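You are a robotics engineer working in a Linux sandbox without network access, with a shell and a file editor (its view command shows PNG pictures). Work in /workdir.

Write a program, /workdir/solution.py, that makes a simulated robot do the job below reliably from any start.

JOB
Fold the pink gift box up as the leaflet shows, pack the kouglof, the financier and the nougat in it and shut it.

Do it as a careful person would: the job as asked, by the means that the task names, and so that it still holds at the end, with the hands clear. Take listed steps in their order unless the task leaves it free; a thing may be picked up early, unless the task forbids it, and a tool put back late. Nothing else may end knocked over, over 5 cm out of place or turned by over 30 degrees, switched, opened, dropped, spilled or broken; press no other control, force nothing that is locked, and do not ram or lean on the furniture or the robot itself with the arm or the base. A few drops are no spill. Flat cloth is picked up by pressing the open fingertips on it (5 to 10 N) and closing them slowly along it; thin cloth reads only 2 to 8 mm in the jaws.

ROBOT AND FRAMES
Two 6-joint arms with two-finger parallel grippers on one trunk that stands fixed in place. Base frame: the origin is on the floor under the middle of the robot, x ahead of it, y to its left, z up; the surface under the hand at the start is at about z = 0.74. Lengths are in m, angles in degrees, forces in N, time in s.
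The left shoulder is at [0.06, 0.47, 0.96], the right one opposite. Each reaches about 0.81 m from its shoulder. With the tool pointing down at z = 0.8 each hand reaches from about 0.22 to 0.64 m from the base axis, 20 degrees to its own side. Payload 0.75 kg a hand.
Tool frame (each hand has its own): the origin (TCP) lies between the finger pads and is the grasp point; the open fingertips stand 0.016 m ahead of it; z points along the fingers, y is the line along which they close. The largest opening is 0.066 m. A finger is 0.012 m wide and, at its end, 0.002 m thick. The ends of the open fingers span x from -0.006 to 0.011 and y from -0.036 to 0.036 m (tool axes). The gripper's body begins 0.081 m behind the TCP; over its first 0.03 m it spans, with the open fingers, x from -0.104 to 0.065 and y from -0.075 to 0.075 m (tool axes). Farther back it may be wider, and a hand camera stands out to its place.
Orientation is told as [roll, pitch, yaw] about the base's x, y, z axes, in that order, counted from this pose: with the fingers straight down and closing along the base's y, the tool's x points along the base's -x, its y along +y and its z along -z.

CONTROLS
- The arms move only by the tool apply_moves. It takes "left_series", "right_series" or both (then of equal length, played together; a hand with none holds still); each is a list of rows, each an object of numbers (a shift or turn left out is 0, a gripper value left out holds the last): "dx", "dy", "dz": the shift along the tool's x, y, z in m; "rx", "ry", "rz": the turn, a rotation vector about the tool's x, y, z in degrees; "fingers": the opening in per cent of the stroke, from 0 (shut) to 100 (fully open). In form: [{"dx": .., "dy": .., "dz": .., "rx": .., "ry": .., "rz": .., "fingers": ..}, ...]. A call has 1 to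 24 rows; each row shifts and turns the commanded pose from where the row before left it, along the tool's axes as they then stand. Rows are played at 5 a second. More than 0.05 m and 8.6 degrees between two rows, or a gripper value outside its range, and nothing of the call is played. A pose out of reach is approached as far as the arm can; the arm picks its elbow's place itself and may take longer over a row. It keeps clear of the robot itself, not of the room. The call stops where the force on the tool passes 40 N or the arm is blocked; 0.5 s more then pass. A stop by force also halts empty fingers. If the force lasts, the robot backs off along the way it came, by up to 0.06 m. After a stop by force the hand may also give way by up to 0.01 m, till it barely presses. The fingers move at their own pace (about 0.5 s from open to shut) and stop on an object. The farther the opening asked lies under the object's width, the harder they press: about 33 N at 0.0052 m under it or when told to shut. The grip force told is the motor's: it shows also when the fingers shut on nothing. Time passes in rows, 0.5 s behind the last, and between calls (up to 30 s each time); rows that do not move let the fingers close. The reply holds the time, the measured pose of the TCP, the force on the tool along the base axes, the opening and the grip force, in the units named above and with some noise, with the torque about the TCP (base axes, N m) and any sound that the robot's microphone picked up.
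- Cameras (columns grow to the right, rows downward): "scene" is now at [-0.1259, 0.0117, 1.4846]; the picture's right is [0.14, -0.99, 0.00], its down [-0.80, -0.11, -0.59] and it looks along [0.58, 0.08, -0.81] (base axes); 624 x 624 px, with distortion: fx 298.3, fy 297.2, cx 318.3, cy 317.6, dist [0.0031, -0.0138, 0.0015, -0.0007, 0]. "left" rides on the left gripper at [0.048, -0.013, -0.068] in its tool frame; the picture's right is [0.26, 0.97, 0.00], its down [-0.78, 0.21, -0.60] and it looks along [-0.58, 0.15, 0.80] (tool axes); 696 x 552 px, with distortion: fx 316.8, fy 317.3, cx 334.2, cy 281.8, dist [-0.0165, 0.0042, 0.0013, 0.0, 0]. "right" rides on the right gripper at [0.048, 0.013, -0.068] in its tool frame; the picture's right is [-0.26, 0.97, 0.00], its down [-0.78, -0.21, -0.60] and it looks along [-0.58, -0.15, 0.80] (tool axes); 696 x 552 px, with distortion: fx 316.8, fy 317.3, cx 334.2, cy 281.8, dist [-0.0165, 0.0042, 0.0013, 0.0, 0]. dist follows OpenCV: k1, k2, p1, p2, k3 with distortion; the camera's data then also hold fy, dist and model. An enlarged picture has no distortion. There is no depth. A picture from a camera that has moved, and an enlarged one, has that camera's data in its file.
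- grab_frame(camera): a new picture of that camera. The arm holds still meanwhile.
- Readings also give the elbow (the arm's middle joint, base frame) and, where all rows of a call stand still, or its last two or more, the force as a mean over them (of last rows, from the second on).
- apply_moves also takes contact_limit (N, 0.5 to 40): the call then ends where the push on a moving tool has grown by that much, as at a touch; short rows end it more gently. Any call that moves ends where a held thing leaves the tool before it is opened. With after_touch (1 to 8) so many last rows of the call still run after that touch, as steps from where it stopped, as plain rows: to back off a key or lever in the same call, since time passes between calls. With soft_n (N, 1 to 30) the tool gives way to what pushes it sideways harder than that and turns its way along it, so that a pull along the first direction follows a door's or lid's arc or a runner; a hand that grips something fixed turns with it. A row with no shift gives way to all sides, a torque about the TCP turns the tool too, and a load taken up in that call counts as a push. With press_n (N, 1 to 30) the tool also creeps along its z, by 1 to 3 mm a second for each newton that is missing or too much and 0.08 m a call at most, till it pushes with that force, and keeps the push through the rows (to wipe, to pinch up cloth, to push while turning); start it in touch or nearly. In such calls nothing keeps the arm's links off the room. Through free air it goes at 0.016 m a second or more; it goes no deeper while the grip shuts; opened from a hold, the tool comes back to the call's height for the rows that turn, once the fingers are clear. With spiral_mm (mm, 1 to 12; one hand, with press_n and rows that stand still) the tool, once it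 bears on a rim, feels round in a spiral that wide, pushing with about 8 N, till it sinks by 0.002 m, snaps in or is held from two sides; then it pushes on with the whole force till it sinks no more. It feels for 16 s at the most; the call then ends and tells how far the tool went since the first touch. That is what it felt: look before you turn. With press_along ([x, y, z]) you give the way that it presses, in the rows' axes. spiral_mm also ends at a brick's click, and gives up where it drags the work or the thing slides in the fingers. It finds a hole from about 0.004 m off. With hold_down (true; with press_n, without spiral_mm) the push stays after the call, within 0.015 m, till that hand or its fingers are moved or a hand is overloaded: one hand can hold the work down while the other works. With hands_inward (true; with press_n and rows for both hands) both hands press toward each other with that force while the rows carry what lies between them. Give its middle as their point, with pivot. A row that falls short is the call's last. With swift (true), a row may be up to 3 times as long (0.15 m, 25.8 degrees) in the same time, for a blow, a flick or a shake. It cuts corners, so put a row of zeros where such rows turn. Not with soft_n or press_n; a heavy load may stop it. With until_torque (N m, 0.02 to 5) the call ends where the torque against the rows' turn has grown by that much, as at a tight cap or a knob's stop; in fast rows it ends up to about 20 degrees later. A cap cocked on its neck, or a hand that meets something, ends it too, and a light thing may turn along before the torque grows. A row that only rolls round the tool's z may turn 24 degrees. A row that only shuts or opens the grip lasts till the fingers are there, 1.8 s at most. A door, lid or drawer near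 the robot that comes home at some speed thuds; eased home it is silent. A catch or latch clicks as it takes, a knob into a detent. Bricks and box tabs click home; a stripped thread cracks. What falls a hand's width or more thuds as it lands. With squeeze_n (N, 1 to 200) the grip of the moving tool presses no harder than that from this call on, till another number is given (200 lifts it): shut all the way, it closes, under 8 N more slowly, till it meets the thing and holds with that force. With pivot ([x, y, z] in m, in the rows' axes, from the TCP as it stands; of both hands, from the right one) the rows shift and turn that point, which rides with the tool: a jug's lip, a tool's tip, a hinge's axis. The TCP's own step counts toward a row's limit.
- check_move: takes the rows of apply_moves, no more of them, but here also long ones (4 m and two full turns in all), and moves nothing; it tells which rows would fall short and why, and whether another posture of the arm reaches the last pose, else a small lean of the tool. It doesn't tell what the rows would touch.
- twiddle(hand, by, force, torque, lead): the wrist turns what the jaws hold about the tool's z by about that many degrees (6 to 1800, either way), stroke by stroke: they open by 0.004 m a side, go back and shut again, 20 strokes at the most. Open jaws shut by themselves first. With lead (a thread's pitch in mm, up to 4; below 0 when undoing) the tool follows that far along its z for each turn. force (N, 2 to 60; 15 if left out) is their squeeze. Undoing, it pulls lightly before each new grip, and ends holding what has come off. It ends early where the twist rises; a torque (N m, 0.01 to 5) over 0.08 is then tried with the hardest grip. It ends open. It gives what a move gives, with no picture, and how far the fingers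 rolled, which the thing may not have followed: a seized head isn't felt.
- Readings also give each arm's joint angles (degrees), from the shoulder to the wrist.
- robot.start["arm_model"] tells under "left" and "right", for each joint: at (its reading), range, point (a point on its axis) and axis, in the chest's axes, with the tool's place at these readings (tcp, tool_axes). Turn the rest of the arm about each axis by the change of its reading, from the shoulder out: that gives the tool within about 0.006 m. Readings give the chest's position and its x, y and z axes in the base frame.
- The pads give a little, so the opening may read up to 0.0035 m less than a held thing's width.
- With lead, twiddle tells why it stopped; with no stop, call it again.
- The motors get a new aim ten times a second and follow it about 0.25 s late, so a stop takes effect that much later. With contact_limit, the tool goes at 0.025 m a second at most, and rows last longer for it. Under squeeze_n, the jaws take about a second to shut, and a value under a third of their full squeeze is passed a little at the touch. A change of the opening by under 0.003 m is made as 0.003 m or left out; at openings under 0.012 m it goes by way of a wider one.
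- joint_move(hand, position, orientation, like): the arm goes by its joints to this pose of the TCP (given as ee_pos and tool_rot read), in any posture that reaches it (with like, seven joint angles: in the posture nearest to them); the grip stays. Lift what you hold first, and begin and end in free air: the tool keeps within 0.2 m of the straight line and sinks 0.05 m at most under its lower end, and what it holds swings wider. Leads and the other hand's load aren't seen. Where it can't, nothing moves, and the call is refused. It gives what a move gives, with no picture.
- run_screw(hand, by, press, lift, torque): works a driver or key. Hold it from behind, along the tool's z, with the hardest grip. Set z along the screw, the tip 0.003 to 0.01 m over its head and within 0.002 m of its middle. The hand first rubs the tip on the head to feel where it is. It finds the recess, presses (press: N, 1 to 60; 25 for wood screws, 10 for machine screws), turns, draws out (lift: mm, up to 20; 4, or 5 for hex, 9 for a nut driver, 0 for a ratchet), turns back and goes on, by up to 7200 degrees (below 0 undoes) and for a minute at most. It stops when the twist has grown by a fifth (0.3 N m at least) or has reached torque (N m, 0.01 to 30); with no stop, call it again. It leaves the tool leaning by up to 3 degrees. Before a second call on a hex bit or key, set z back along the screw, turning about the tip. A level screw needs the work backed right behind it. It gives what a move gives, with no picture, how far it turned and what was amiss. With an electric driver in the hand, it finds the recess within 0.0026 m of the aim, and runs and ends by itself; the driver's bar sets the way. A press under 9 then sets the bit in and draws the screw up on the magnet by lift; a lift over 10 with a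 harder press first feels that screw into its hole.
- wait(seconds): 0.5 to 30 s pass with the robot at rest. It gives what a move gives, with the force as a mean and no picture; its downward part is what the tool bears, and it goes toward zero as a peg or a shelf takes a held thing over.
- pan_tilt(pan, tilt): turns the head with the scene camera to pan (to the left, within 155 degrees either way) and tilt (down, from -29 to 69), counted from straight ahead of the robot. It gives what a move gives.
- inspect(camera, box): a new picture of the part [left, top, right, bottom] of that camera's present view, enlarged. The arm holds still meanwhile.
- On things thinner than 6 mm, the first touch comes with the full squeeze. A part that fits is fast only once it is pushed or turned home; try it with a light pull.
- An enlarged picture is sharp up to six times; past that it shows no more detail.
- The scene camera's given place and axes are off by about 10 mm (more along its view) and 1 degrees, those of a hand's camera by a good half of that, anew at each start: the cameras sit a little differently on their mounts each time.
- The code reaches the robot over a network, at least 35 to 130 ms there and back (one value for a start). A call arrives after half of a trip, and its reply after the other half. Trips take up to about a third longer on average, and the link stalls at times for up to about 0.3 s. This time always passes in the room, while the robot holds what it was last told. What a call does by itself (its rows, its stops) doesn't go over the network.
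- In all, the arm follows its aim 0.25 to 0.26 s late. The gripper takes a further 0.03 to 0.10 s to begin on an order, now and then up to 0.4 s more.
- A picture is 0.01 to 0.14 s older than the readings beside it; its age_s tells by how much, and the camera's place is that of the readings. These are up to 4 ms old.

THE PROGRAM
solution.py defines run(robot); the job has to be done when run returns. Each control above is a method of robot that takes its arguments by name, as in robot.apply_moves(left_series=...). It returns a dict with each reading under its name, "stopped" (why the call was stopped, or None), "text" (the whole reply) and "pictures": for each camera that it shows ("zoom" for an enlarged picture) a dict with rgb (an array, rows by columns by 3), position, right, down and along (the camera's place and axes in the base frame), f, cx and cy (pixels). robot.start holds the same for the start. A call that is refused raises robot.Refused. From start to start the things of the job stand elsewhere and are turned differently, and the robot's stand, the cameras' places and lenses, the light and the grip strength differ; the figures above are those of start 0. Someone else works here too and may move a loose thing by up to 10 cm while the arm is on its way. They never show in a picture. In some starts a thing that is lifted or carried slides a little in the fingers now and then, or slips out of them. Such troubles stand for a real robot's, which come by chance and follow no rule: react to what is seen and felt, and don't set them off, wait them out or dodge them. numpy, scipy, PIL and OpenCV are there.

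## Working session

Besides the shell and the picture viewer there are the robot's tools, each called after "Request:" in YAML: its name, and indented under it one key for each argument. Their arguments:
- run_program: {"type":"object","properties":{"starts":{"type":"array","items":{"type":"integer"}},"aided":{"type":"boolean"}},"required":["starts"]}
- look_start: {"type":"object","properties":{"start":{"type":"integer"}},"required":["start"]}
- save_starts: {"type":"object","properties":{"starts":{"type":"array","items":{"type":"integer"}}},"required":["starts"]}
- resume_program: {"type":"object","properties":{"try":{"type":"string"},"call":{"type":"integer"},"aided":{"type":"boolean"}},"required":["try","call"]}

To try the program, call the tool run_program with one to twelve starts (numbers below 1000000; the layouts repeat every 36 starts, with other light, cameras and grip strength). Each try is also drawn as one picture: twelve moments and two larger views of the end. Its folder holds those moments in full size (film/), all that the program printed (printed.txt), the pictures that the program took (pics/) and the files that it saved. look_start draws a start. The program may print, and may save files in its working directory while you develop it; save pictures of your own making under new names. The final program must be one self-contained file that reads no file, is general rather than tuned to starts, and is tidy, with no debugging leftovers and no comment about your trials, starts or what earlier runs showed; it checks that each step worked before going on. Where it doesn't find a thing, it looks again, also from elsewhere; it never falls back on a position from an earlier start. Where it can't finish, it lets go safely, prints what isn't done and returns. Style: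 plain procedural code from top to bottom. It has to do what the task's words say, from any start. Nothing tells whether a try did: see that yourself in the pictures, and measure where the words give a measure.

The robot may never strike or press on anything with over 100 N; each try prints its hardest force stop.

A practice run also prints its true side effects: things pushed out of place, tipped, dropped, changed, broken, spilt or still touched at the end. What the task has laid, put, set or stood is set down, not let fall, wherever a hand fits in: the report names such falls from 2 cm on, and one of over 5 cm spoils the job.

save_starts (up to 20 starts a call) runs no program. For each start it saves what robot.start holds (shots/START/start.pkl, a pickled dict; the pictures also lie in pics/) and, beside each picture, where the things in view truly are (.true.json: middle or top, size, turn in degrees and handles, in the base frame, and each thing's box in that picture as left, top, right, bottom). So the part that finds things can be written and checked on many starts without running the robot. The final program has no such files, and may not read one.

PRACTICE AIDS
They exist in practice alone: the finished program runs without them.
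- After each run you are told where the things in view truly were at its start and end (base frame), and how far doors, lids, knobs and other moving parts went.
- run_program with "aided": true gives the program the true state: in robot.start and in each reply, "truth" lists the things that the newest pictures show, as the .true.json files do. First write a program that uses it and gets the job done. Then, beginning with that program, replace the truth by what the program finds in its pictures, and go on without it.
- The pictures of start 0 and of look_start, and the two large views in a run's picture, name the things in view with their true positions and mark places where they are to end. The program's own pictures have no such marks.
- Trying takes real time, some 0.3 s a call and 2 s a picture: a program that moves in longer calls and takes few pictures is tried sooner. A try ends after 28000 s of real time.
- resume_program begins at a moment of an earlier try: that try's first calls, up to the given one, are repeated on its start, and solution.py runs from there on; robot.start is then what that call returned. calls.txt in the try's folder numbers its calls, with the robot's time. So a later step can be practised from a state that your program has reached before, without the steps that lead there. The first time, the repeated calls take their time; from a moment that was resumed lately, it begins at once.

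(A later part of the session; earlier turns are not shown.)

```bash
cd /workdir/src; cat c_cal.py cz_room.py
```

```text
# ---------------------------------------------------------------- calibration

MOUNT_SPREAD = {"scene": vec(1, 1, 1, 8, 8, 12), "left": vec(0.6, 0.6, 0.6, 4, 4, 6), "right": vec(0.6, 0.6, 0.6, 4, 4, 6)}
OFFSET_SPREAD = vec(1.5, 1.5, 1.5, 3, 3, 3)


def park_key(hand):
    return key((270, 430 * HANDS[hand], 985), TOOL_DOWN, OPEN)


def find_blank():
    """Look for the flat blank on the whole table."""
    for _ in range(3):
        state.overview = photograph("scene")
        box, quality = search(state.overview, flat_box(360, 160, -90), 260, range(-180, 180, 4))
        if quality > 0.3:
            return box
    raise Trouble("the flat box is not in sight")


def survey_poses(hand, count):
    """Poses, as unlike as may be, from which a hand's camera looks down on the blank."""
    far = max(540, max(c[:, 0].max() for c in corners(state.box)) - 20)
    found = []
    for (u, v), height, azimuth, tilt, spin in itertools.product(
            ((-130, 50), (0, 110), (130, 50)), (95, 165), range(0, 360, 45), (12, 30, 46), range(0, 360, 45)):
        axes = tool_axes(direction(azimuth, tilt), direction(spin, 90))
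        look = axes @ unit((-0.3, 0, 0.95))
        if look[2] > -0.78:
            continue
        pose = at(u, v, 0) + look * height / look[2], axes
        wrist = pose[0] - axes @ WRIST_TO_TIPS
        q = inverse(hand, pose)
        if (reachable(hand, pose, 14) and abs(q[3]) < 95 and q[4] > 25 and pose[0][0] > 235
                and max(wrist[0], pose[0][0] + 60) + 50 < far and np.linalg.norm(wrist - shoulder(hand)) > 260):
            found.append(q)
    if len(found) < 3 * count:
        raise Trouble("the %s hand cannot look at the blank" % hand)
    found = np.array(found)
    scaled = found / (25, 35, 60, 35, 35, 90)
    picked = [np.argmin(np.abs(scaled - np.median(scaled, axis=0)).sum(1))]
    while len(picked) < count:
        picked.append(np.argmax(np.linalg.norm(scaled[:, None] - scaled[picked], axis=2).min(1)))
    return [forward(hand, q) for q in sorted(found[picked], key=lambda q: q[5] + q[3] / 2)]


def adjust(shots):
    """Fit the joints' offsets, the cameras' mounts and the blank's place to all edges seen so far."""
    cameras, boxes = list(state.mounts), list({id(box): box for _, box, _ in shots}.values())
    spread = np.r_[np.concatenate([MOUNT_SPREAD[c] for c in cameras]), OFFSET_SPREAD, OFFSET_SPREAD,
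                   np.tile((30, 30, 4), len(boxes))]
    starts = [vec(box["x"], box["y"], box["yaw"]) for box in boxes]

    def apply(x):
        state.mounts = dict(zip(cameras, x[:18].reshape(3, 6)))
        for hand, offset in zip(HANDS, x[18:30].reshape(2, 6)):
            state.arms[hand].offset = offset
        for box, start, change in zip(boxes, starts, x[30:].reshape(-1, 3)):
            box["x"], box["y"], box["yaw"] = start + change
        for view, _, _ in shots:
            view.pose = camera_pose(view)

    def errors(x):
        apply(x)
        return np.concatenate([edge_errors(*shot) for shot in shots])

    rough = least_squares(lambda x: np.r_[errors(x * spread) / 3, x], np.zeros(len(spread)), loss="soft_l1",
                          max_nfev=25).x
    apply(least_squares(lambda x: np.r_[errors(x * spread) / 1.5, x / 2], rough, loss="cauchy", max_nfev=25).x * spread)
    return [np.median(np.abs(edge_errors(*shot))) for shot in shots]


def survey_shot(view, box):
    """Match one picture with the flat blank, though its camera's place is known only roughly."""
    told = view.pose
    seen, _ = search(view, box, 70, range(-12, 13, 2))
    back = turn(Z, box["yaw"] - seen["yaw"])
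    view.pose = back @ (told[0] - (seen["x"], seen["y"], 0)) + (box["x"], box["y"], 0), back @ told[1]
    edges = fit_camera(view, box, (24, 14, 8, 4, 3))
    view.pose = told
    return edges and (view, box, edges)


def calibrate(hand):
    """Learn where the hand really is from how its camera sees the flat blank."""
    arm = state.arms[hand]
    box = find_blank()
    shots = [survey_shot(close_up(np.vstack(corners(box))), box)]
    state.box = box
    for pose in survey_poses(hand, 8):
        play({hand: swing(hand, key(*pose, OPEN)) + [key(*pose, OPEN)]})
        shots.append(survey_shot(photograph(hand), box))
    play({hand: swing(hand, park_key(hand))})
    state.shots += [shot for shot in shots if shot]
    misfits = adjust(state.shots)
    print(hand, np.round(misfits, 2), [len(s[2][0]) for s in state.shots], np.round(arm.offset, 2), np.round(state.mounts[hand], 1))
    state.overview.pose = camera_pose(state.overview)
    for name, other in state.arms.items():
        other.joints = inverse(name, other.aim)
        other.aim = forward(name, other.joints + other.offset - getattr(other, "known", 0))
        other.joints, other.known = inverse(name, other.aim), other.offset


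def begin(robot):
    state.robot, state.reading, state.shots = robot, robot.start, []
    state.arms = {hand: new_arm(hand) for hand in HANDS}
    state.mounts = {camera: np.zeros(6) for camera in MOUNT_SPREAD}
    play({hand: swing(hand, park_key(hand)) for hand in HANDS})
    call("pan_tilt", pan=10, tilt=53)


# ---------------------------------------------------------------- room for the hands

HAND_BLOCKS = np.array([((-34, -75, -116), (27, 75, -97)), ((-108, -21, -151), (-34, 21, -112)),
                        ((28, -23, -100), (66, 23, -60)), ((-35, -35, -250), (35, 35, -116)),
                        ((-25, -30, -97), (22, 30, -60))], float)
HAND_POINTS = np.concatenate([list(itertools.product(*[np.linspace(a, b, 2 + int((b - a) / 22)) for a, b in zip(*block)]))
                              for block in HAND_BLOCKS] + [[(0, 0, -depth) for depth in range(20, 60, 10)]])
PLATFORM = vec(170, 833)  # the front and the top of the robot's stand


def panel_points(number, panel, spacing=9):
    outline = panel.outline[:, :2].astype(np.float32)
    grid = itertools.product(*[np.arange(low + 4, high, spacing) for low, high in zip(outline.min(0), outline.max(0))])
    inside = [(u, v, CARD / 2) for u, v in grid if cv2.pointPolygonTest(outline, (float(u), float(v)), False) > 0]
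    return np.array(inside + list(BORDER_POINT[BORDER_PANEL == number]))


PANEL_POINTS = {name: panel_points(number, panel) for number, (name, panel) in enumerate(PANELS.items())}


def box_points(folds=None, ignore=()):
    placed = placements({**state.box, **(folds or {})})
    return np.concatenate([PANEL_POINTS[name] @ axes.T + shift for name, (axes, shift) in placed.items()
                           if name not in ignore])


def hand_points(pose):
    return pose[0] + HAND_POINTS @ pose[1].T


def distance_to_hand(waypoint, points, tips=0):
    """How near the points come to the hand, leaving out the fingers' last `tips` mm."""
    local = (points - waypoint.pose[0]) @ waypoint.pose[1]
    depth, opening = -local[:, 2], OPEN if waypoint.opening is None else waypoint.opening
    taper = np.clip(depth, 0, 71)
    fingers = np.column_stack([np.abs(local[:, 0] + taper / 20) - TIP_HALF_WIDTH - 0.31 * taper,
                               np.abs(np.abs(local[:, 1]) - opening / 2 - 1 - taper / 5) - 1 - taper / 5,
                               np.maximum(tips - depth, depth - 97)])
    outside = np.concatenate([np.maximum(HAND_BLOCKS[:4, :1] - local, local - HAND_BLOCKS[:4, 1:]), [fingers]])
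    return np.min(np.linalg.norm(np.maximum(outside, 0), axis=2) + np.minimum(outside.max(2), 0))


def distance_to_cake(waypoint, points):
    """How near the points come to a cake in the fingers."""
    if not state.carrying:
        return np.inf
    apart = points - waypoint.pose[0]
    return np.maximum(np.hypot(*apart.T[:2]) - 34, np.abs(apart[:, 2] - 7) - 12).min()


def margins(hand, waypoint, cloud, tips):
    """What is left to the joints' limits and to all that the hand might hit; 15 is ample."""
    q = np.nan_to_num(inverse(hand, waypoint.pose) - state.arms[hand].offset, nan=-200)
    body = hand_points(waypoint.pose)
    other = hand_points(state.arms["left" if hand == "right" else "right"].aim)
    return np.r_[np.minimum(q - JOINT_LOW, JOINT_HIGH - q) * (1, 2, 1, 1, 1, 1),
                 np.maximum(body[:, 0] - PLATFORM[0], body[:, 2] - PLATFORM[1]).min() - 8,
                 body[:, 2].min() - TABLE - 5,
                 distance_to_hand(waypoint, np.concatenate([other, state.obstacles])) - 12,
                 min(distance_to_hand(waypoint, cloud, tips) * 1.2, distance_to_cake(waypoint, cloud))]


def strain(hand, waypoints, cloud, tips=22):
    """Zero for waypoints with ample room; it grows as they come near a limit or a thing."""
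    least = np.min([margins(hand, waypoint, cloud, tips) for waypoint in waypoints], axis=0)
    return np.sum(np.maximum(15 - least, 0) ** 2) + 1000 * np.any(least[:6] < (0, 0, 0, 40, 6, 0))


def easiest(hand, plan, *choices, ignore=(), folds=None):
    """The choices for which plan(*choices) gives the waypoints with the most room; earlier ones are preferred."""
    cloud = box_points(folds, ignore)
    options = list(itertools.product(*choices))
    strains = [strain(hand, plan(*option), cloud) + 8 * rank / len(options) for rank, option in enumerate(options)]
    best = options[int(np.argmin(strains))]
    note(hand, best, np.min([margins(hand, k, cloud, 22) for k in plan(*best)], axis=0))
    return best


def travel(hand, goal):
    """Go to a waypoint through free air, over or around whatever is in the way."""
    start, cloud, routes = here(hand), box_points(), []
    for rise, toward, bow in ((0, 0, 0), (0, 40, 0), (0, 0, 60), (0, 0, 120), (40, 0, 0), (40, 0, 100), (50, 50, 0),
                              (100, 0, 0), (100, 100, 0), (150, 60, 0), (170, 170, 0), (230, 0, 0)):
        top = max(start.pose[0][2], goal.pose[0][2]) + rise
        way = [key(k.pose[0] + Z * (top - k.pose[0][2]) * (rise > 0) + vec(-0.3, 0.4 * HANDS[hand], 0) * toward
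                   * (k.pose[0][0] > 300), k.pose[1], goal.opening) for k in (start, goal)]
        if bow:
            point, axes = forward(hand, np.nan_to_num(inverse(hand, way[0].pose) + inverse(hand, way[1].pose)) / 2)
            way.insert(1, key((point[0] - bow, point[1], top), axes, goal.opening))
        if all(reachable(hand, k.pose) for k in (*way, goal)):
            rows = [row for a, b in zip([start] + way, way + [goal]) for row in joint_rows(hand, a, b)] or [goal]
            routes.append((strain(hand, rows, cloud, 0) + 2 * len(rows), len(routes), rows))
    if not routes:
        raise Trouble("the %s arm does not reach %s" % (hand, np.round(goal.pose[0])))
    rows = min(routes)[2]
    note(hand, ("travel", min(routes)[1]), np.min([margins(hand, k, cloud, 0) for k in rows], axis=0))
    play({hand: rows})
```

```bash
cd /workdir/src; cat d_ops.py e_fold.py
```

```text
# ---------------------------------------------------------------- touching the box

TIP_HALF_WIDTH = 6.25


def stance(azimuth, tilt, camera):
    """Tool axes in the box frame: the shaft leans by `tilt` toward `azimuth`, and the camera is toward the azimuth `camera`."""
    shaft = along(*direction(azimuth, tilt))
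    return tool_axes(shaft, np.cross(-shaft, along(*direction(camera, 90))))


def backed(goal, length=0, height=0):
    """The waypoint drawn back along the tool and lifted."""
    return key(goal.pose[0] - goal.pose[1][:, 2] * length + Z * height, goal.pose[1], goal.opening)


def arrive(hand, goal, length=0, height=90):
    travel(hand, backed(goal, length, height))
    move(hand, goal, step=20)
    settle(hand)


def press(hand, point, axes, newtons, length=30, height=50):
    """Set the shut fingertips on a point and lean on it."""
    arrive(hand, key(point + Z * (8 + TIP_HALF_WIDTH * abs(axes[2, 0])), axes, 0), length, height)
    state.arms[hand].idle = force(hand)[2]
    lean(hand, newtons, 8)


def lean(hand, newtons, drop=0):
    """Make the fingertips press down with this force."""
    arm = state.arms[hand]
    for _ in range(6):
        move(hand, key(arm.aim[0] - Z * drop, arm.aim[1], None, Z * (2 - newtons)), step=4)
        missing = newtons - (force(hand)[2] - arm.idle)
        if -0.3 * newtons < missing < 0.2 * newtons:
            return
        drop = 3 if missing > 0.8 * newtons else missing / 9
    if missing > 0.5 * newtons:
        raise Trouble("the %s hand finds no hold" % hand)


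def insist(hand, limit=12):
    """Push harder until the hand, held back by the card, has come to its waypoint."""
    arm = state.arms[hand]
    (point, axes), push, extra = arm.aim, arm.push, 0
    for _ in range(3):
        short = (point - actual(hand)[0]) @ unit(push)
        if short < 1 or extra == limit:
            return
        extra = min(limit, extra + 1.2 * short)
        move(hand, key(point + extra * unit(push), axes, None, push), step=4)


def let_go(hand, length=30, height=60):
    move(hand, backed(here(hand), 0, 16), step=8)
    move(hand, backed(here(hand), length, height))


def drag(hands, *goal):
    """Slide the box to a new place (x, y, yaw) under the fingertips that press on it."""
    arms = {hand: state.arms[hand] for hand in hands}
    for _ in range(4):
        change = vec(*goal) - [state.box[k] for k in ("x", "y", "yaw")]
        change[2] *= len(arms) > 1
        if np.linalg.norm(change[:2]) < 7 and abs(change[2]) < 2.5:
            return
        paths = {}
        for hand, arm in arms.items():
            grip = (actual(hand)[0] - at(0, 0, 0)) * (1, 1, 0)
            count = math.ceil((np.linalg.norm(change[:2]) + 3 * abs(change[2])) / 10)
            centre, load = at(0, 0, arm.aim[0][2] - TABLE), arm.push * Z
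            track = [(centre + share * change * (1, 1, 0) + turn(Z, share * change[2]) @ grip,
                      turn(Z, share * change[2]) @ arm.aim[1]) for share in np.linspace(0, 1, count + 1)]
            paths[hand] = [key(*b, 0, load - 0.48 * load[2] * unit(b[0] - a[0])) for a, b in zip(track, track[1:])]
            paths[hand] += [paths[hand][-1], key(*track[-1], 0, load)]
        play(paths)
        for name, step in zip(("x", "y", "yaw"), change):
            state.box[name] += step
        look()
    raise Trouble("the box does not slide to its place")


def crease_frame(name, offset, camera, side=0, spin=0):
    """A function that gives waypoints in a plane across the crease between the floor and a wall.

    It takes a point (outward, up) from the crease, the elevation of the hand's shaft
    over the outward direction, and which tip is there: -1 inner, 1 outer, 0 both.
    The shaft leans out of that plane by `side`, toward the side where the camera is.
    """
    panel = PANELS[name]
    outward, aside = along(*panel.outward), along(*direction(camera, 90))
    origin = at(*(panel.hinge[:2] + np.abs(panel.outward[1::-1]) * offset), CARD / 2)
    sign = np.sign(tool_axes(Z, outward)[:, 0] @ aside)

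    def waypoint(place, elevation, opening, tip=0, push=(0, 0), width=None):
        shaft = outward * cos(elevation) + Z * sin(elevation)
        across = outward * sin(elevation) - Z * cos(elevation)
        point = (origin + outward * place[0] + Z * place[1] - across * tip * (width or opening) / 2
                 + shaft * TIP_HALF_WIDTH * abs(sin(side)))
        return key(point, tool_axes(shaft * cos(side) + aside * sin(side), sign * across) @ turn(Z, spin), opening,
                   outward * push[0] + Z * push[1])

    return waypoint


def polar(radius, angle):
    return radius * vec(cos(angle), sin(angle))


# ---------------------------------------------------------------- folding

def rest(seconds):
    call("wait", seconds=seconds)


def level(hand, w, reach):
    """Press both open fingertips down, the outer one on the table; return the elevation and depth at which both bear."""
    def outer_share():
        axis = np.cross(w((1, 0), 90, 0).pose[0] - w((0, 0), 90, 0).pose[0], Z)
        return 1000 * np.array(state.reading[hand + "_moment"]) @ axis / (OPEN / 2)

    arrive(hand, w((reach, 8), 86, OPEN, 1))
    idle, depth = outer_share(), -2
    move(hand, *[w((reach, 0.5), 86, OPEN, 1, (0, -n)) for n in (0, 3, 6, 9, 12, 14, 16, 18)], step=3)
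    for elevation in np.arange(86, 91, 0.5):
        move(hand, w((reach, -1.5 - depth), elevation, OPEN, 1, (0, -20)), step=3)
        if outer_share() - idle < -0.4 * force(hand)[2] < -6:
            break
        depth += np.clip((23 - force(hand)[2]) / 4, 0, 2) - (force(hand)[2] > 32)
    return elevation, depth


def scoop(hand, w, hinge, width, top, squeeze=18):
    """Pinch a flat panel between its edge and the card behind its crease, and tip it up."""
    heel = hinge + width + 5 - OPEN
    span = hinge + width - heel
    elevation, depth = level(hand, w, heel + OPEN)
    move(hand, *[w((heel, 1.5 - depth), elevation, span - 12, -1, (0, -21), span)] * 4, step=2, squeeze_n=squeeze)
    trace=[]; e0=elevation
    for elevation in np.arange(94, 91 + top, 4):
        move(hand, w((heel, 2 - depth), elevation, span - 14, -1, (0, -21), span - 2), angle=3)
        trace.append('%d:%.0f/%.0f,%.0f'%(elevation,gap(hand),state.reading.get(hand+'_finger_force',0),force(hand)[2]))
        if gap(hand) < span - 12 and not DRY:
            break
        depth += np.clip((24 - force(hand)[2]) / 8, -1, 1)
    else:
        rest(4)
    DRY or print('    scoop e0 %.1f d %.1f'%(e0,depth),*trace[:1],*trace[-2:])
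    held = gap(hand)
    move(hand, w((heel, 2), elevation, held, -1), w((heel, 9), elevation, OPEN, -1, width=held), squeeze_n=200)
    move(hand, w((heel, 30), elevation, OPEN, -1), w((heel, 50), 90, OPEN, -1))


def chain_point(*links):
    """The end of a chain of panels, each given by its length and its angle to the one before."""
    return sum(polar(length, angle) for (length, _), angle in zip(links, np.cumsum([a for _, a in links])))


def springback(angle):
    return math.copysign(min(abs(angle), max(14, 4 + 0.4 * abs(angle))), angle)


def tip_up(hand, w, name, hinge, width, top=40):
    """Scoop a flat panel until its edge stays off the table.  `w` makes the crease's frame."""
    for _ in range(5):
        scoop(hand, w(), hinge, width, top)
        state.box[name] = 20
        look()
        if state.box[name] > 12:
            return
    raise Trouble("the %s panel does not come off the table" % name)


def steps(start, end, size):
    return np.linspace(start, end, math.ceil(abs(end - start) / size) + 1)[1:]


def hold_floor(hand, u, v, newtons, azimuths, tilts, cameras, folds=None):
    """Press the box on the table at a point of its floor."""
    point = at(u, v, CARD + 3)
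    axes = stance(*easiest(hand, lambda *how: [key(point, stance(*how), 0)], azimuths, tilts, cameras, folds=folds))
    press(hand, at(u, v, CARD), axes, newtons, 70, 10)


def overfold_back():
    """Push the back wall over from behind, just under the lid."""
    w = crease_frame("back", 0, 180)

    def behind(radius, angle, elevation, newtons):
        return w(polar(radius, angle) + polar(3.5, angle - 90), elevation, 45, -1, polar(newtons, angle + 90))

    move("left", w(polar(232, 44), 64, 45, -1), behind(190, 44, 63, 0), behind(175, 65, 58, 1), behind(150, 85, 58, 2),
         behind(100, 92, 58, 3), step=20)
    move("left", behind(47, 95, 58, 5), step=10)
    move("left", *[behind(46, a, 58 + (a - 95) * 0.1, 5 + (a - 95) * 0.14) for a in steps(95, 147, 4)], step=5)
    insist("left")
    rest(11)
    st("left", w, ['back', 'lid', 'right back ear'])
    move("left", behind(50, 120, 60, 3), behind(50, 95, 58, 0), behind(55, 75, 55, 0), step=10)
    move("left", backed(here("left"), 130))
    state.box.update(back=85, lid=-10)


def fold_front():
    """Hook the front wall's edge with the outer finger and fold the wall over."""
    start = state.box["front"]

    def plan(offset, side):
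        w = crease_frame("front", offset, 0, side)

        def hooked(angle):
            depth = np.interp(angle, (20, 50), (start, 15))
            tip = polar(57.3, angle) - polar(depth, 78) if angle < 78 else polar(57.3 - depth, angle)
            return w(tip + polar(1.5, angle - 90), np.interp(angle, (90, 145), (78, 66)),
                     np.interp(angle, (50, 90), (OPEN, 40)), 1,
                     polar(np.interp(angle, (20, 45, 90, 147), (3, 4, 6, 9)), max(angle, 55) + 90))

        return [w((66, 5), 78, OPEN, 1), w((64, 0), 78, OPEN, 1, (0, -1)), w((52, 0), 78, OPEN, 1, (-2, 0)),
                *[hooked(angle) for angle in steps(start, 147, 4)]]

    keys = plan(*easiest("left", lambda *how: plan(*how)[::4], (55, 45, 35), (-8, 0, -16, 8, -24), ignore=["front"]))
    arrive("left", keys[0], 0, 70)
    move("left", *keys[1:3], step=3)
    w = crease_frame("front", 0, 0)
    for part in (keys[3:10], keys[10:22], keys[22:]):
        move("left", *part, step=5); st("left", w, ['front', 'back'])
    insist("left")
    rest(11)
    st("left", w, ['front', 'right front ear'])
    move("left", *[key(*k.pose, k.opening) for k in keys[-2:-18:-3]])
    move("left", backed(here("left"), 40))
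    state.box["front"] = 87


def fold_ear(hand, wall):
    """Poke an ear round into the box with the shut fingertips."""
    name, out, front = hand + " " + wall + " ear", -HANDS[hand], 1 if wall == "front" else -1
    start = state.box[name]

    def behind(angle, how, clear=0, newtons=0):
        axes, shift = placements({**state.box, name: angle})[name]
        azimuth, swerve, tilt, camera = how
        azimuth = front * (swerve * angle / 140 - azimuth)
        return key(shift + axes @ vec(out * 141, -front * 72, -4 - clear),
                   stance(azimuth if out > 0 else 180 - azimuth, tilt, camera), 0, axes[:, 2] * newtons)

    how = easiest(hand, lambda *how: [behind(start, how, 17)] + [behind(angle, how) for angle in (50, 100, 140)],
                  (10, -5, 25), (25, 0, 50), (30, 38, 46, 20), range(0, 360, 45), ignore=[name])
    arrive(hand, behind(start, how, 17), 60, 0)
    move(hand, *[behind(a, how, 0, np.interp(a, (0, 140), (1, 3))) for a in steps(start, 140, 8)], step=6)
    rest(9)
    peek(name, keep=False); tell(hand)
    move(hand, *[behind(a, how) for a in steps(140, 85, 12)], behind(80, how, 8))
    move(hand, backed(here(hand), 60))
    state.box[name] = 85


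def side_frame(hand, plan, spins=(0,)):
    """The frame across a side wall's crease in which the hand has most room for plan(frame)."""
    def frame(camera, lean, spin):
        return crease_frame(hand + " outer", -4 - lean / 3, camera, -lean * np.sign(camera), spin)

    strip = [hand + part for part in (" outer", " top", " inner", " front ear", " back ear")]
    return frame(*easiest(hand, lambda *how: plan(frame(*how)), (90, -90), (8, 0, 16, 24, -8), spins, ignore=strip))


def raise_side(hand):
    """Hook the side strip's end with the outer finger and bend the strip up."""
    edge = chain_point((65, 0), (55.8, state.box[hand + " inner"]))[0]

    def plan(w):
        return [w((edge + 9, 4), 66, OPEN, 1), w((edge + 7, 0), 66, OPEN, 1), w((edge - 9, 0), 66, OPEN, 1, (-2, 0))] + [
            w(polar(radius, angle), 66 - angle / 6, np.interp(angle, (35, 80), (OPEN, 45)), 1, polar(3, max(angle, 50) + 90))
            for radius, angle in ((104, 8), (95, 20), (85, 35), (76, 50), (72, 65), (72, 80), (72, 91))]

    w = side_frame(hand, plan)
    keys = plan(w)
    arrive(hand, keys[0], 0, 60)
    move(hand, *keys[1:], step=6)
    rest(5)
    move(hand, w(polar(72, 70), 53, 45, 1), w(polar(80, 42), 55, 45, 1), step=10)
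    move(hand, backed(here(hand), 70))
    state.box.update({hand + " outer": 38, hand + " top": 1, hand + " inner": 38})


def square_walls(hand):
    """Press on both ears' edges and draw them together, which pulls the front and back walls upright."""
    def plan(azimuth, tilt, camera):
        axes = stance(azimuth, tilt, camera)
        return [key(at(-HANDS[hand] * 106.5, 0, z), axes, opening, -Z * newtons) for z, opening, newtons in
                ((68, 64, 0), (56, 64, 0), (54, 64, 10), (52, 54, 12), (49, 44, 12), (45, 32, 12), (42, 24, 12))]

    keys = plan(*easiest(hand, plan, (0, 180), (0, 8, 16), (0, 180), ignore=[hand + " front ear", hand + " back ear"]))
    arrive(hand, keys[0], 0, 50)
    move(hand, *[k for k in keys[1:] for _ in range(2)], step=3)
    rest(3)
    move(hand, backed(here(hand), 0, 25), backed(here(hand), 0, 75), step=15)
    state.box.update(front=89, back=87)


def crease_top(hand):
    """Stand a side wall up, and fold its narrow top down with the ends of the shut fingers."""
    def plan(w):
        def pressed(top, elevation, newtons, heading):
            return w(vec(0, 58.1) + polar(6.9, 90 + top) + polar(1.6, elevation), elevation, 0, 0, polar(newtons, heading))

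        return [w((76, 30), 46, 0),
                *[w(polar(70.5, a) - polar(6.25, 136), 46, 0, 0, polar(2.5, a + 90)) for a in (34, 55, 75, 92)],
                *[pressed(*how) for how in ((0, 46, 10, 220), (15, 46, 22, 222), (35, 55, 25, 232), (60, 72, 25, 250),
                                            (88, 88, 26, 262))]]

    w = side_frame(hand, plan, (90, -90, 60, -60))
    keys = plan(w)
    arrive(hand, keys[0], 50, 0)
    move(hand, *keys[1:5], step=6); SP(hand,w,'up')
    for k in keys[5:]:
        move(hand, k, k, step=3, angle=3); SP(hand,w,'top')
    rest(6); SP(hand,w,'held')
    move(hand, w((-5, 62), 88, 0), w((10, 100), 80, 0), step=10)
    state.box.update({hand + " outer": 55, hand + " top": 50, hand + " inner": 38})


def roll_over(hand):
    """Roll a side wall's inner half over the ears and squeeze it until its tab is over the slot."""
    def plan(w):
        def rolled(angle, reach, elevation):
            tip = vec(-6, 59) + polar(reach, angle) + polar(1.5, angle - 90)
            return w(tip, elevation, (1 - tip[0]) / sin(elevation), -1, polar(3, angle + 90) - (4, 0))

        return [w((62, 30), 42, OPEN, 1), *[w(polar(48, a), 42, OPEN, 1, polar(2.5, a + 90)) for a in (48, 68)],
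                w((1, 46), 46, 60, 1, (-4, 0)),
                *[rolled(*how) for how in ((180, 28, 55), (200, 28, 60), (220, 30, 68), (235, 34, 79), (245, 42, 88))],
                w((1.5, 9), 90, 28, 1, (-2, 0))]

    w = side_frame(hand, plan)
    keys = plan(w)
    arrive(hand, keys[0], 50, 0)
    move(hand, *keys[1:], step=5, angle=4); SP(hand,w,'deep')
    move(hand, *[w((1.5, 9), 90, opening, 1, (0, 1)) for opening in (20, 14, 10) for _ in range(3)],
         *[w((-3.5, 9), 90, 0)] * 4, squeeze_n=20); SP(hand,w,'shut')
    held = gap(hand)
    move(hand, w((-3.5, 9), 90, 14), w((-3.5, 9), 90, 26), w((-3.5, 80), 90, 26), squeeze_n=200)
    state.box.update({hand + " outer": 90, hand + " top": 75, hand + " inner": 105})


def click_home(hand):
    """Press on a side wall's top; tell whether its tab clicked."""
    def plan(w):
        return [w((-6, 72), 86, 0), w((-6, 62), 86, 0), *[w((-6, 58), 86, 0, 0, (0, -n)) for n in (8, 16, 22, 22)]]

    w = side_frame(hand, plan, (90, -90, 60, -60))
    keys = plan(w)
    arrive(hand, keys[0], 30, 0)
    move(hand, *keys[1:], step=3); SP(hand,w,'pressed')
    move(hand, keys[1], w((0, 100), 80, 0), step=12)
    state.box.update({hand + " top": 88, hand + " inner": 92})


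LID_PARTS = ("lid", "flap", "left wing", "right wing")


def wing_frame(hand, slant, sign):
    """A function that gives waypoints at a wing's crease, for a hand that slants from that crease by `slant`.

    It takes the front fingertip's place (outward, forward), the angle by which the jaws are turned
    forward about the crease, and the opening.
    """
    out = -HANDS[hand]
    axes, shift = placements(state.box)["lid"]
    origin, outward, upward, ahead = shift + axes @ vec(out * 97.3, 168, CARD / 2), out * axes[:, 0], axes[:, 1], axes[:, 2]

    def waypoint(place, angle, opening, push=(0, 0)):
        along_jaws, across = outward * cos(angle) + ahead * sin(angle), ahead * cos(angle) - outward * sin(angle)
        return key(origin + outward * place[0] + ahead * place[1] - across * opening / 2,
                   tool_axes(along_jaws * sin(slant) + upward * cos(slant), sign * across), opening,
                   outward * push[0] + ahead * push[1])

    return waypoint


def bend_wing(hand):
    """Take a wing of the lid loosely between the fingers and turn it forward, as far as the arm reaches."""
    start = state.box[hand + " wing"]

    def plan(top, *how):
        w = wing_frame(hand, *how)

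        def straddled(angle, opening):
            return w(polar(16, angle) + polar(opening / 2, angle + 90), angle, opening)

        return [straddled(start, 44), *[straddled(angle, 8) for angle in (start, *steps(start, top, 12))],
                straddled(0.7 * top, 8), straddled(0.57 * top, 30)]

    how = easiest(hand, plan, WT, (45, 35, 60), (1, -1), ignore=[hand + " wing"])
    keys = plan(*how)
    arrive(hand, keys[0], 60, 0)
    move(hand, *keys[1:-2], step=8); peek('full', keep=False)
    rest(2)
    move(hand, *keys[-2:], backed(keys[-1], 60))
    state.box[hand + " wing"] = 0.6 * (how[0] - 17)
WT=(108, 92, 78)


def pinch_wing(hand):
    """Roll a bent wing over onto the lid and pinch it there, so that it stays folded."""
    start = state.box[hand + " wing"]

    def plan(*how):
        w = wing_frame(hand, *how)

        def rolled(angle, reach):
            tip = polar(reach, angle) + polar(1.5, angle - 90) + (4, 0)
            return w(tip, 0, tip[1] + 2.5, polar(3, angle + 90) * (1, 0))

        return [w((58, 10), 0, 14), w((38, 12), 0, 14.5), rolled(start, 33),
                *[rolled(angle, 35) for angle in steps(start, 160, 15)], w((-32, 1), 0, 2)]

    keys = plan(*easiest(hand, plan, (60, 50, 70, 40), (1, -1), ignore=[hand + " wing", "lid"]))
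    arrive(hand, keys[0], 40, 0)
    move(hand, *keys[1:6], step=6); peek('half', keep=False)
    move(hand, *keys[6:], step=6, squeeze_n=12); peek('full', keep=False)
    rest(8)
    move(hand, *[key(*k.pose, k.opening) for k in keys[-2:-8:-1]], backed(keys[-7], 70), squeeze_n=200)
    state.box[hand + " wing"] = 98


def bend_flap(hand):
    """Take the lid's flap loosely between the fingers and turn it forward."""
    lid, start = state.box["back"] + state.box["lid"], state.box["flap"]

    def plan(offset, camera, side):
        w = crease_frame("back", offset, camera, side)

        def straddled(leaning, angle, opening):
            return w(vec(0, 57.8) + chain_point((99.7, leaning), (16, angle)), leaning + angle, opening)

        return [straddled(lid, start, 44), straddled(lid, start, 8),
                *[straddled(np.interp(angle, (start, 75), (lid, 42)), angle, 8) for angle in steps(start, 108, 12)],
                straddled(55, 72, 8), straddled(62, 58, 30)]

    keys = plan(*easiest(hand, plan, (10, -20, -50), (180, 0), (0, 15, -15), ignore=LID_PARTS))
    arrive(hand, keys[0], 60, 0)
    move(hand, *keys[1:6], step=8); peek('half', keep=False)
    move(hand, *keys[6:-2], step=8); peek('full', keep=False)
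    rest(2)
    move(hand, *keys[-2:], backed(keys[-1], 60))
    state.box.update(lid=-28, flap=55)
```

```bash
cd /workdir/src; cat f_pack.py dbg.py; cat t10.py t11.py
```

```text
# ---------------------------------------------------------------- carrying, packing and shutting

def grip(hand, newtons):
    """Shut the fingers gently until they hold what is between them."""
    state.arms[hand].opening = 0
    move(hand, *[here(hand)] * 4, squeeze_n=newtons)


def carry(*goal):
    """Pinch the front wall and slide the box to a new place (x, y, yaw)."""
    change = vec(*goal) - [state.box[k] for k in ("x", "y", "yaw")]
    centre = at(0, 0, 0)

    def plan(u, tilt, camera):
        grip, axes = along(u, -51.5, 32), stance(180, tilt, camera)
        return [key(centre + share * change * (1, 1, 0) + turn(Z, share * change[2]) @ grip,
                    turn(Z, share * change[2]) @ axes, 0) for share in np.linspace(0, 1, 5)]

    keys = plan(*easiest("left", plan, (-40, 40), (0, 15), (180, 0), ignore=PANELS.keys() - {"floor"}))
    arrive("left", key(*keys[0].pose, 34), 0, 55)
    grip("left", 12)
    if not DRY and gap("left") < 0.8:
        raise Trouble("the front wall is not between the fingers")
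    move("left", *keys[1:], keys[-1], step=12, angle=4)
    for name, step in zip(("x", "y", "yaw"), change):
        state.box[name] += step
    move("left", *[key(*keys[-1].pose, 24)] * 2, key(keys[-1].pose[0] + Z * 70, keys[-1].pose[1], 24), squeeze_n=200)


DISH_TOP = TABLE + 4
CAKES = {"financier": vec(56, 28, 18), "kouglof": vec(46, 46, 23), "nougat": vec(32, 32, 21)}


def cake_key(foot, azimuth, tilt, flip, opening):
    """The waypoint at which the fingers are around a cake that stands on `foot`."""
    shaft = direction(azimuth, tilt)
    return key(foot + Z * (4 + TIP_HALF_WIDTH * sin(tilt)) - 7 * shaft * (1, 1, 0),
               tool_axes(shaft, flip * direction(azimuth + 90, 90)), opening)


def plan_cake(name, foot, yaw):
    """The waypoints at the cake and at its place in the box that leave the hand most room."""
    width, place, cloud = CAKES[name][1], at(*PLACES[name], CARD + 1), box_points()

    def best(point, azimuths, *how):
        keys = [cake_key(point, azimuth, *how) for azimuth in azimuths]
        strains = [strain("right", [k, backed(k, 0, 35), backed(k, 0, 70)], cloud, 12) for k in keys]
        return min(strains), keys[int(np.argmin(strains))]

    grips = yaw + np.arange(0, 360, {"financier": 180, "kouglof": 30, "nougat": 90}[name])
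    options = [(a + b + tilt / 2, taken, given) for tilt in range(6, 35, 4) for flip in (1, -1)
               for a, taken in [best(foot, grips, tilt, flip, min(OPEN, width + 22))]
               for b, given in [best(place, state.box["yaw"] + vec(-90, -80, -100, -70), tilt, flip, width + 7)]]
    _, taken, given = min(options, key=lambda option: option[0])
    note("right", (np.degrees(np.arccos(-taken.pose[1][2,2])),), margins("right", taken, cloud, 12))
    note("right", ("given",), margins("right", given, cloud, 12))
    return taken, given
PLACES = {"financier": (-53, 11), "kouglof": (-2, 13), "nougat": (51, 15)}


def pack(name, foot, yaw):
    hand = "right"
    taken, given = plan_cake(name, foot, yaw)
    travel(hand, backed(taken, 0, 45)); settle(hand)
    move(hand, taken, step=12); settle(hand)
    move(hand, *[key(*taken.pose, CAKES[name][1] + 8)] * 2)
    grip(hand, 2.5); tell(hand, name)
    state.carrying = True
    move(hand, backed(here(hand), 0, 45), step=12)
    travel(hand, backed(key(*given.pose, 0), 0, 76)); settle(hand)
    move(hand, backed(key(*given.pose, 0), 0, 8), step=12); settle(hand)
    move(hand, key(*given.pose), step=4); tell(hand, 'down')
    state.carrying = False
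    move(hand, given, given, given, backed(given, 0, 76), step=15, squeeze_n=200)


def hold_wall():
    """Press the box on the table at the top of its right wall, clear of the lid's way."""
    point = at(100, -15, 61)
    axes = stance(*easiest("right", lambda *how: [key(point + Z * 5, stance(*how), 0)], (0, -15), (50, 56, 44), (0, 180),
                           folds={"lid": 20}, ignore=["right top", "right outer", "right inner", "right wing"]))
    press("right", point, axes, 20, 40, 10)


def shut_lid():
    """Bring the lid down by its flap, which the front fingertip steers in behind the front wall."""
    lid, flap = state.box["back"] + state.box["lid"] - 90, state.box["flap"]

    def plan(offset, side, camera):
        w = crease_frame("back", offset, 180, side, camera)

        def on_flap(lid, flap, elevation, newtons=0, clear=0):
            place = vec(0, 57.8) + chain_point((99.7, 90 + lid), (36, flap)) + polar(1.5 + clear, lid + flap)
            return w(place, elevation, 60, -1, polar(newtons, 265 + lid))

        def on_lid(lid, reach, newtons):
            return w(vec(0, 57.8) + polar(reach, 90 + lid) + polar(1.5, lid), 92, 60, 1, (0, -newtons))

        return [on_flap(lid, flap, 80, 0, 6), on_flap(0, flap + 12, 80, 2), on_flap(15, 88, 82, 5), on_flap(30, 106, 85, 6),
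                on_flap(45, 117, 88, 7), on_flap(55, 122, 92, 8), on_flap(60, 121, 95, 8), on_flap(65, 117, 97, 8),
                on_lid(74, 44, 7), on_lid(82, 54, 8), on_lid(89, 56, 8)]

    how = easiest("left", plan, (50, 40, 30), (8, 0, 16), (180, 0), ignore=[*LID_PARTS, "front"])
    keys = plan(*how)
    arrive("left", keys[0], 50, 0)
    move("left", *keys[1:6], step=6); DRY or peek('mid', keep=False)
    move("left", *keys[6:9], step=4); DRY or peek('in', keep=False)
    move("right", backed(here("right"), 20, 6), backed(here("right"), 60, 20), step=8); DRY or peek('off', keep=False)
    move("left", *keys[9:], keys[-1], step=4); DRY or peek('shut', keep=False)
    move("left", backed(here("left"), 0, 40), step=10)
    state.box.update(lid=88, flap=92)


# ---- development aids
import pickle, base64, zlib, time
np.set_printoptions(linewidth=200, suppress=True, precision=1)
DRY = False
D = SimpleNamespace(n=0, log=[], views=[], truth={}, last=[], t0=time.time(), shown={}, said=set())
_call = call
def call(name, **arguments):
    r = _call(name, **arguments); D.n += 1
    if r.get('pictures'):
        D.last = r.get('truth', [])
        for t in D.last: D.truth[t['name'].replace('pink gift box ', '')] = t
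    if name == 'apply_moves':
        D.log.append((D.n, [k[:-7] for k in arguments if k.endswith('_series')], {h: (a.command, a.aim, a.push, a.way.copy(), a.sag.copy(), a.offset.copy(), a.opening) for h, a in state.arms.items()},
                      {k: v for k, v in r.items() if k not in ('pictures', 'truth', 'text')}))
        odd = [l for l in r['text'].split('\n') if l.strip() and l.split(':')[0] not in r and not l.startswith(('left_', 'right_', 'left joints', 'right joints'))]
        odd = [l for l in odd if 'heard' in l or re.sub(r'[-\d.]+', '', l)[:40] not in D.said]
        D.said |= {re.sub(r'[-\d.]+', '', l)[:40] for l in odd}
        if odd: print('   TEXT call', D.n, [l[:260] for l in odd])
    return r
_as_view = as_view
def as_view(picture, camera):
    v = _as_view(picture, camera)
    D.views.append((D.n, camera, picture, {k: x for k, x in state.reading.items() if k not in ('pictures', 'truth', 'text')}, dict(getattr(state, 'box', {})), D.last, dict(state.mounts), {h: a.offset for h, a in state.arms.items()}))
    return v
def dump():
    pickle.dump((D.log, D.views), open('log.pkl', 'wb'))
def mark(name):
    s = {k: v for k, v in vars(state).items() if k not in ('robot', 'reading', 'shots')}
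    if 'overview' in s: s['overview'] = SimpleNamespace(**{**vars(s['overview']), 'rgb': np.zeros((624, 1, 1), 'u1')})
    open('mark_%s.txt' % name, 'w').write(base64.b64encode(zlib.compress(pickle.dumps((D.n, s)))).decode())
    print('MARK', name, 'call', D.n, 'clock', state.reading.get('clock'), 'real %.0f' % (time.time() - D.t0))
def restore(robot):
    DRY or open('resume.txt','w').write(RESUME)
    D.n, s = pickle.loads(zlib.decompress(base64.b64decode(RESUME)))
    vars(state).update(s); state.robot = robot; state.shots = []; state.reading = robot.start
    if 'left_ee_pos' not in robot.start: call('wait', seconds=0.5)
NAMES = {'front wall': 'front', 'back wall': 'back', 'tuck flap': 'flap'}
for _s in ('left', 'right'): NAMES.update({_s + ' outer wall': _s + ' outer', _s + ' wall top': _s + ' top', _s + ' inner wall': _s + ' inner', _s + ' lid wing': _s + ' wing'})
def truth_box(last=None, box=None):
    b = dict(box if box is not None else state.box); last = D.last if last is None else last
    for t in last:
        n = t['name'].replace('pink gift box ', '')
        if n == 'pink gift box': b['x'], b['y'], b['yaw'], b['tilt'] = t['centre'][0] * 1000, t['centre'][1] * 1000, t['yaw'], t['tilt']
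        if 'now' in t and NAMES.get(n, n) in PANELS: b[NAMES.get(n, n)] = t['now']
    return b
def short(b):
    return '(%.0f %.0f %.1f%s) ' % (b['x'], b['y'], b['yaw'], ' tilt %s' % b['tilt'] if b.get('tilt') else '') + ', '.join('%s %.0f' % (''.join(w[0] for w in h.split()) if ' ' in h else h, b[h]) for h in HINGES if abs(b[h]) > 1.4 and (h not in D.shown or abs(D.shown[h]-b[h])>1.4)) + (D.shown.update({h:b[h] for h in HINGES if abs(D.shown.get(h,0)-b[h])>1.4}) or '')
def peek(tag, points=None, keep=True):
    v = close_up(np.vstack(corners(state.box)) if points is None else points, 40)
    b = truth_box(); print('#%d' % D.n, tag, short(b))
    if keep: state.box = b
    return v
def tell(hand, tag=''):
    a = state.arms[hand]; B = turn(Z, state.box['yaw']); p, R = actual(hand)
    print('   ', tag, hand[0], 'tip', B.T @ (p - at(0, 0, 0)), 'err', B.T @ (p - a.aim[0]), 'F', B.T @ force(hand), 'gap %.1f %.1fN' % (gap(hand), state.reading[hand + '_finger_force']))
def st(hand,w,panels,tag=''):
    o=w((0,0),90,0).pose[0]; out=w((1,0),90,0).pose[0]-o
    p,R=actual(hand); t=p+R[:,1]*np.sign(R[:,1]@out)*gap(hand)/2
    close_up([o],40); b=truth_box()
    print(' %s tip %.1f %.1f F %.1f %.1f g %.1f/%.0fN a %s (%.0f %.0f %.0f)'%(tag,(t-o)@out,t[2]-TABLE,force(hand)@out,force(hand)[2],gap(hand),state.reading[hand+'_finger_force'],[b[p] for p in panels],b['x'],b['y'],b['yaw']))

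def look(tag='', **spreads):
    v = close_up(np.vstack(corners(state.box)), 60)
    t = truth_box(box={**state.box, 'x': state.box['x'] - 8, 'y': state.box['y'] - 2})
    print('#%d' % D.n, tag, short(t)); t.pop('tilt', 0)
    state.box = {**t, 'x': t['x'] + 8, 'y': t['y'] + 2}

MN=['q1','q2','q3','q4','q5','q6','plat','table','other','box']
def note(hand,best,m):
    bad=' '.join('%s %.0f'%(n,v) for n,v in zip(MN,m) if v<(9 if best[0]!='travel' else 4))
    if bad or (DRY and best[0]!='travel'): print('   plan',hand[0],*[np.round(b).tolist() if not isinstance(b,str) else b for b in best],'|',bad)
_restore=restore
def restore(robot):
    _restore(robot)
    if not hasattr(state,'obstacles'): state.obstacles=np.array([(700+0.2*z,y,TABLE+z) for y in range(-20,330,15) for z in range(0,280,15)],float)

def SP(hand,w,tag=''):
    if DRY: return
    o=w((0,0),90,0).pose[0]; out=w((1,0),90,0).pose[0]-o
    p,R=actual(hand); t=p-R[:,1]*np.sign(R[:,1]@out)*gap(hand)/2
    close_up([o],40); b=truth_box()
    print(' %s in %.1f %.1f F %.0f %.0f g %.1f/%.0fN'%(tag,(t-o)@out,t[2]-o[2],force(hand)@out,force(hand)[2],gap(hand),state.reading[hand+'_finger_force']),*['%.0f'%b[hand+p] for p in (' outer',' top',' inner',' front ear',' back ear')],'|%.0f %.0f (%.0f %.0f %.0f)'%(b['front'],b['back'],b['x'],b['y'],b['yaw']))
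P3=['back','lid','flap']
def lid_key(w,back,lid,opening,tip=0,share=1,out=0):
    f=7.5*(springback(back)-0.93*springback(lid))/57.8*share
    p=chain_point((57.8,back),(83+out,lid))+polar(1.5*tip,back+lid-90)
    return w(p,back+lid,opening,tip,polar(f,back+90))
def run(robot):
    try:
        restore(robot); look(); hand='left'
        for k in range(3):
            w=crease_frame('back',-20,(-1,0,0))
            scoop(hand,w,157.5,51.8,40); look()
            if state.box['flap']>12: break
        mark('s')
        f0=20 if DRY else state.box['flap']
        if f0<10: return
        w=crease_frame('back',0,(-1,0,0))
        e=chain_point((157.5,0),(51.8,f0))
        move(hand,w((e[0]+10,45),78,OPEN,1),w((e[0]+10,4),78,OPEN,1)); settle(hand)
        move(hand,w((e[0]+8,0),78,OPEN,1),w((e[0]-4,0),78,OPEN,1,(-2,0)),step=4)
        def hooked(s):
            el=78-25*s
            return w(chain_point((57.8,28*s),(99.7,20*s),(51.8,f0+6*s))-polar(e[1]+8*s,el),el,OPEN,1,(-2,0.5))
        for lo in(0,.5):
            move(hand,*[hooked(lo+s/20) for s in range(1,11)]); st(hand,w,P3,lo+.5)
        move(hand,lid_key(w,28,20,OPEN,1,0,30),lid_key(w,28,20,OPEN,1,0),step=8); st(hand,w,P3,'deep'); photograph(hand)
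        move(hand,lid_key(w,28,20,3,1,0),*[lid_key(w,28,20,0,0,0)]*3); st(hand,w,P3,'shut'); mark('g')
        way=[(28,20),(60,15),(90,0),(110,-20),(125,-38),(136,-50)]
        for a,b in zip(way,way[1:]):
            move(hand,lid_key(w,(a[0]+b[0])/2,(a[1]+b[1])/2,0),lid_key(w,*b,0),step=8,angle=3); st(hand,w,P3,b)
        rest(8); st(hand,w,P3,'held')
        move(hand,lid_key(w,120,-45,0,0,.5),lid_key(w,100,-35,0,0,.2),lid_key(w,80,-26,0,0,0),step=10); st(hand,w,P3,'back')
        move(hand,lid_key(w,80,-26,OPEN,0,0),lid_key(w,80,-26,OPEN,0,0,85)); look(); mark('back')
    except Trouble as e: print('TROUBLE',e)
    finally: dump()
P3=['back','lid','flap','right wing']
def lid_key(w,back,lid,opening,tip=0,across=0,down=0,out=0):
    p=chain_point((57.8,back),(97+out,lid))+polar(1.5*tip,back+lid-90)
    return w(p,back+lid,opening,tip,polar(across,back+lid+90)-polar(down,back+lid))
def run(robot):
    try:
        restore(robot); hand='left'
        w=crease_frame('back',0,(-1,0,0),0)
        move(hand,*[lid_key(w,b,l,0,0,f) for b,l,f in((60,14,3),(80,12,4),(100,10,5))],step=12,angle=5); rest(4); st(hand,w,P3,'first')
        move(hand,lid_key(w,75,5,0,0,1),lid_key(w,50,4,0),step=20); move(hand,lid_key(w,50,4,50),backed(w(polar(228,52),62,50))); st(hand,w,P3,'free'); mark('b')
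        def behind(r,a,el,f): return w(polar(r,a)+polar(3.5,a-90),el,45,-1,polar(f,a+90))
        move(hand,w(polar(232,46),64,45,-1),behind(190,46,63,0)); st(hand,w,P3,'under')
        move(hand,behind(175,65,58,1),behind(150,85,58,2),behind(100,92,58,3),step=20); st(hand,w,P3,'upright')
        move(hand,behind(50,95,58,5),step=10); st(hand,w,P3,'knee')
        for a in (110,125,135,143):
            move(hand,behind(50,a,58+(a-95)*0.55,5+(a-95)*0.12),step=4); st(hand,w,P3,a)
        rest(8); st(hand,w,P3,'held')
        move(hand,behind(50,120,65,3),behind(50,95,58,0),behind(55,75,55,0),step=10); move(hand,backed(here(hand),130)); st(hand,w,P3,'off'); peek('end'); mark('back')
    except Trouble as e: print('TROUBLE',e)
    finally: dump()
```

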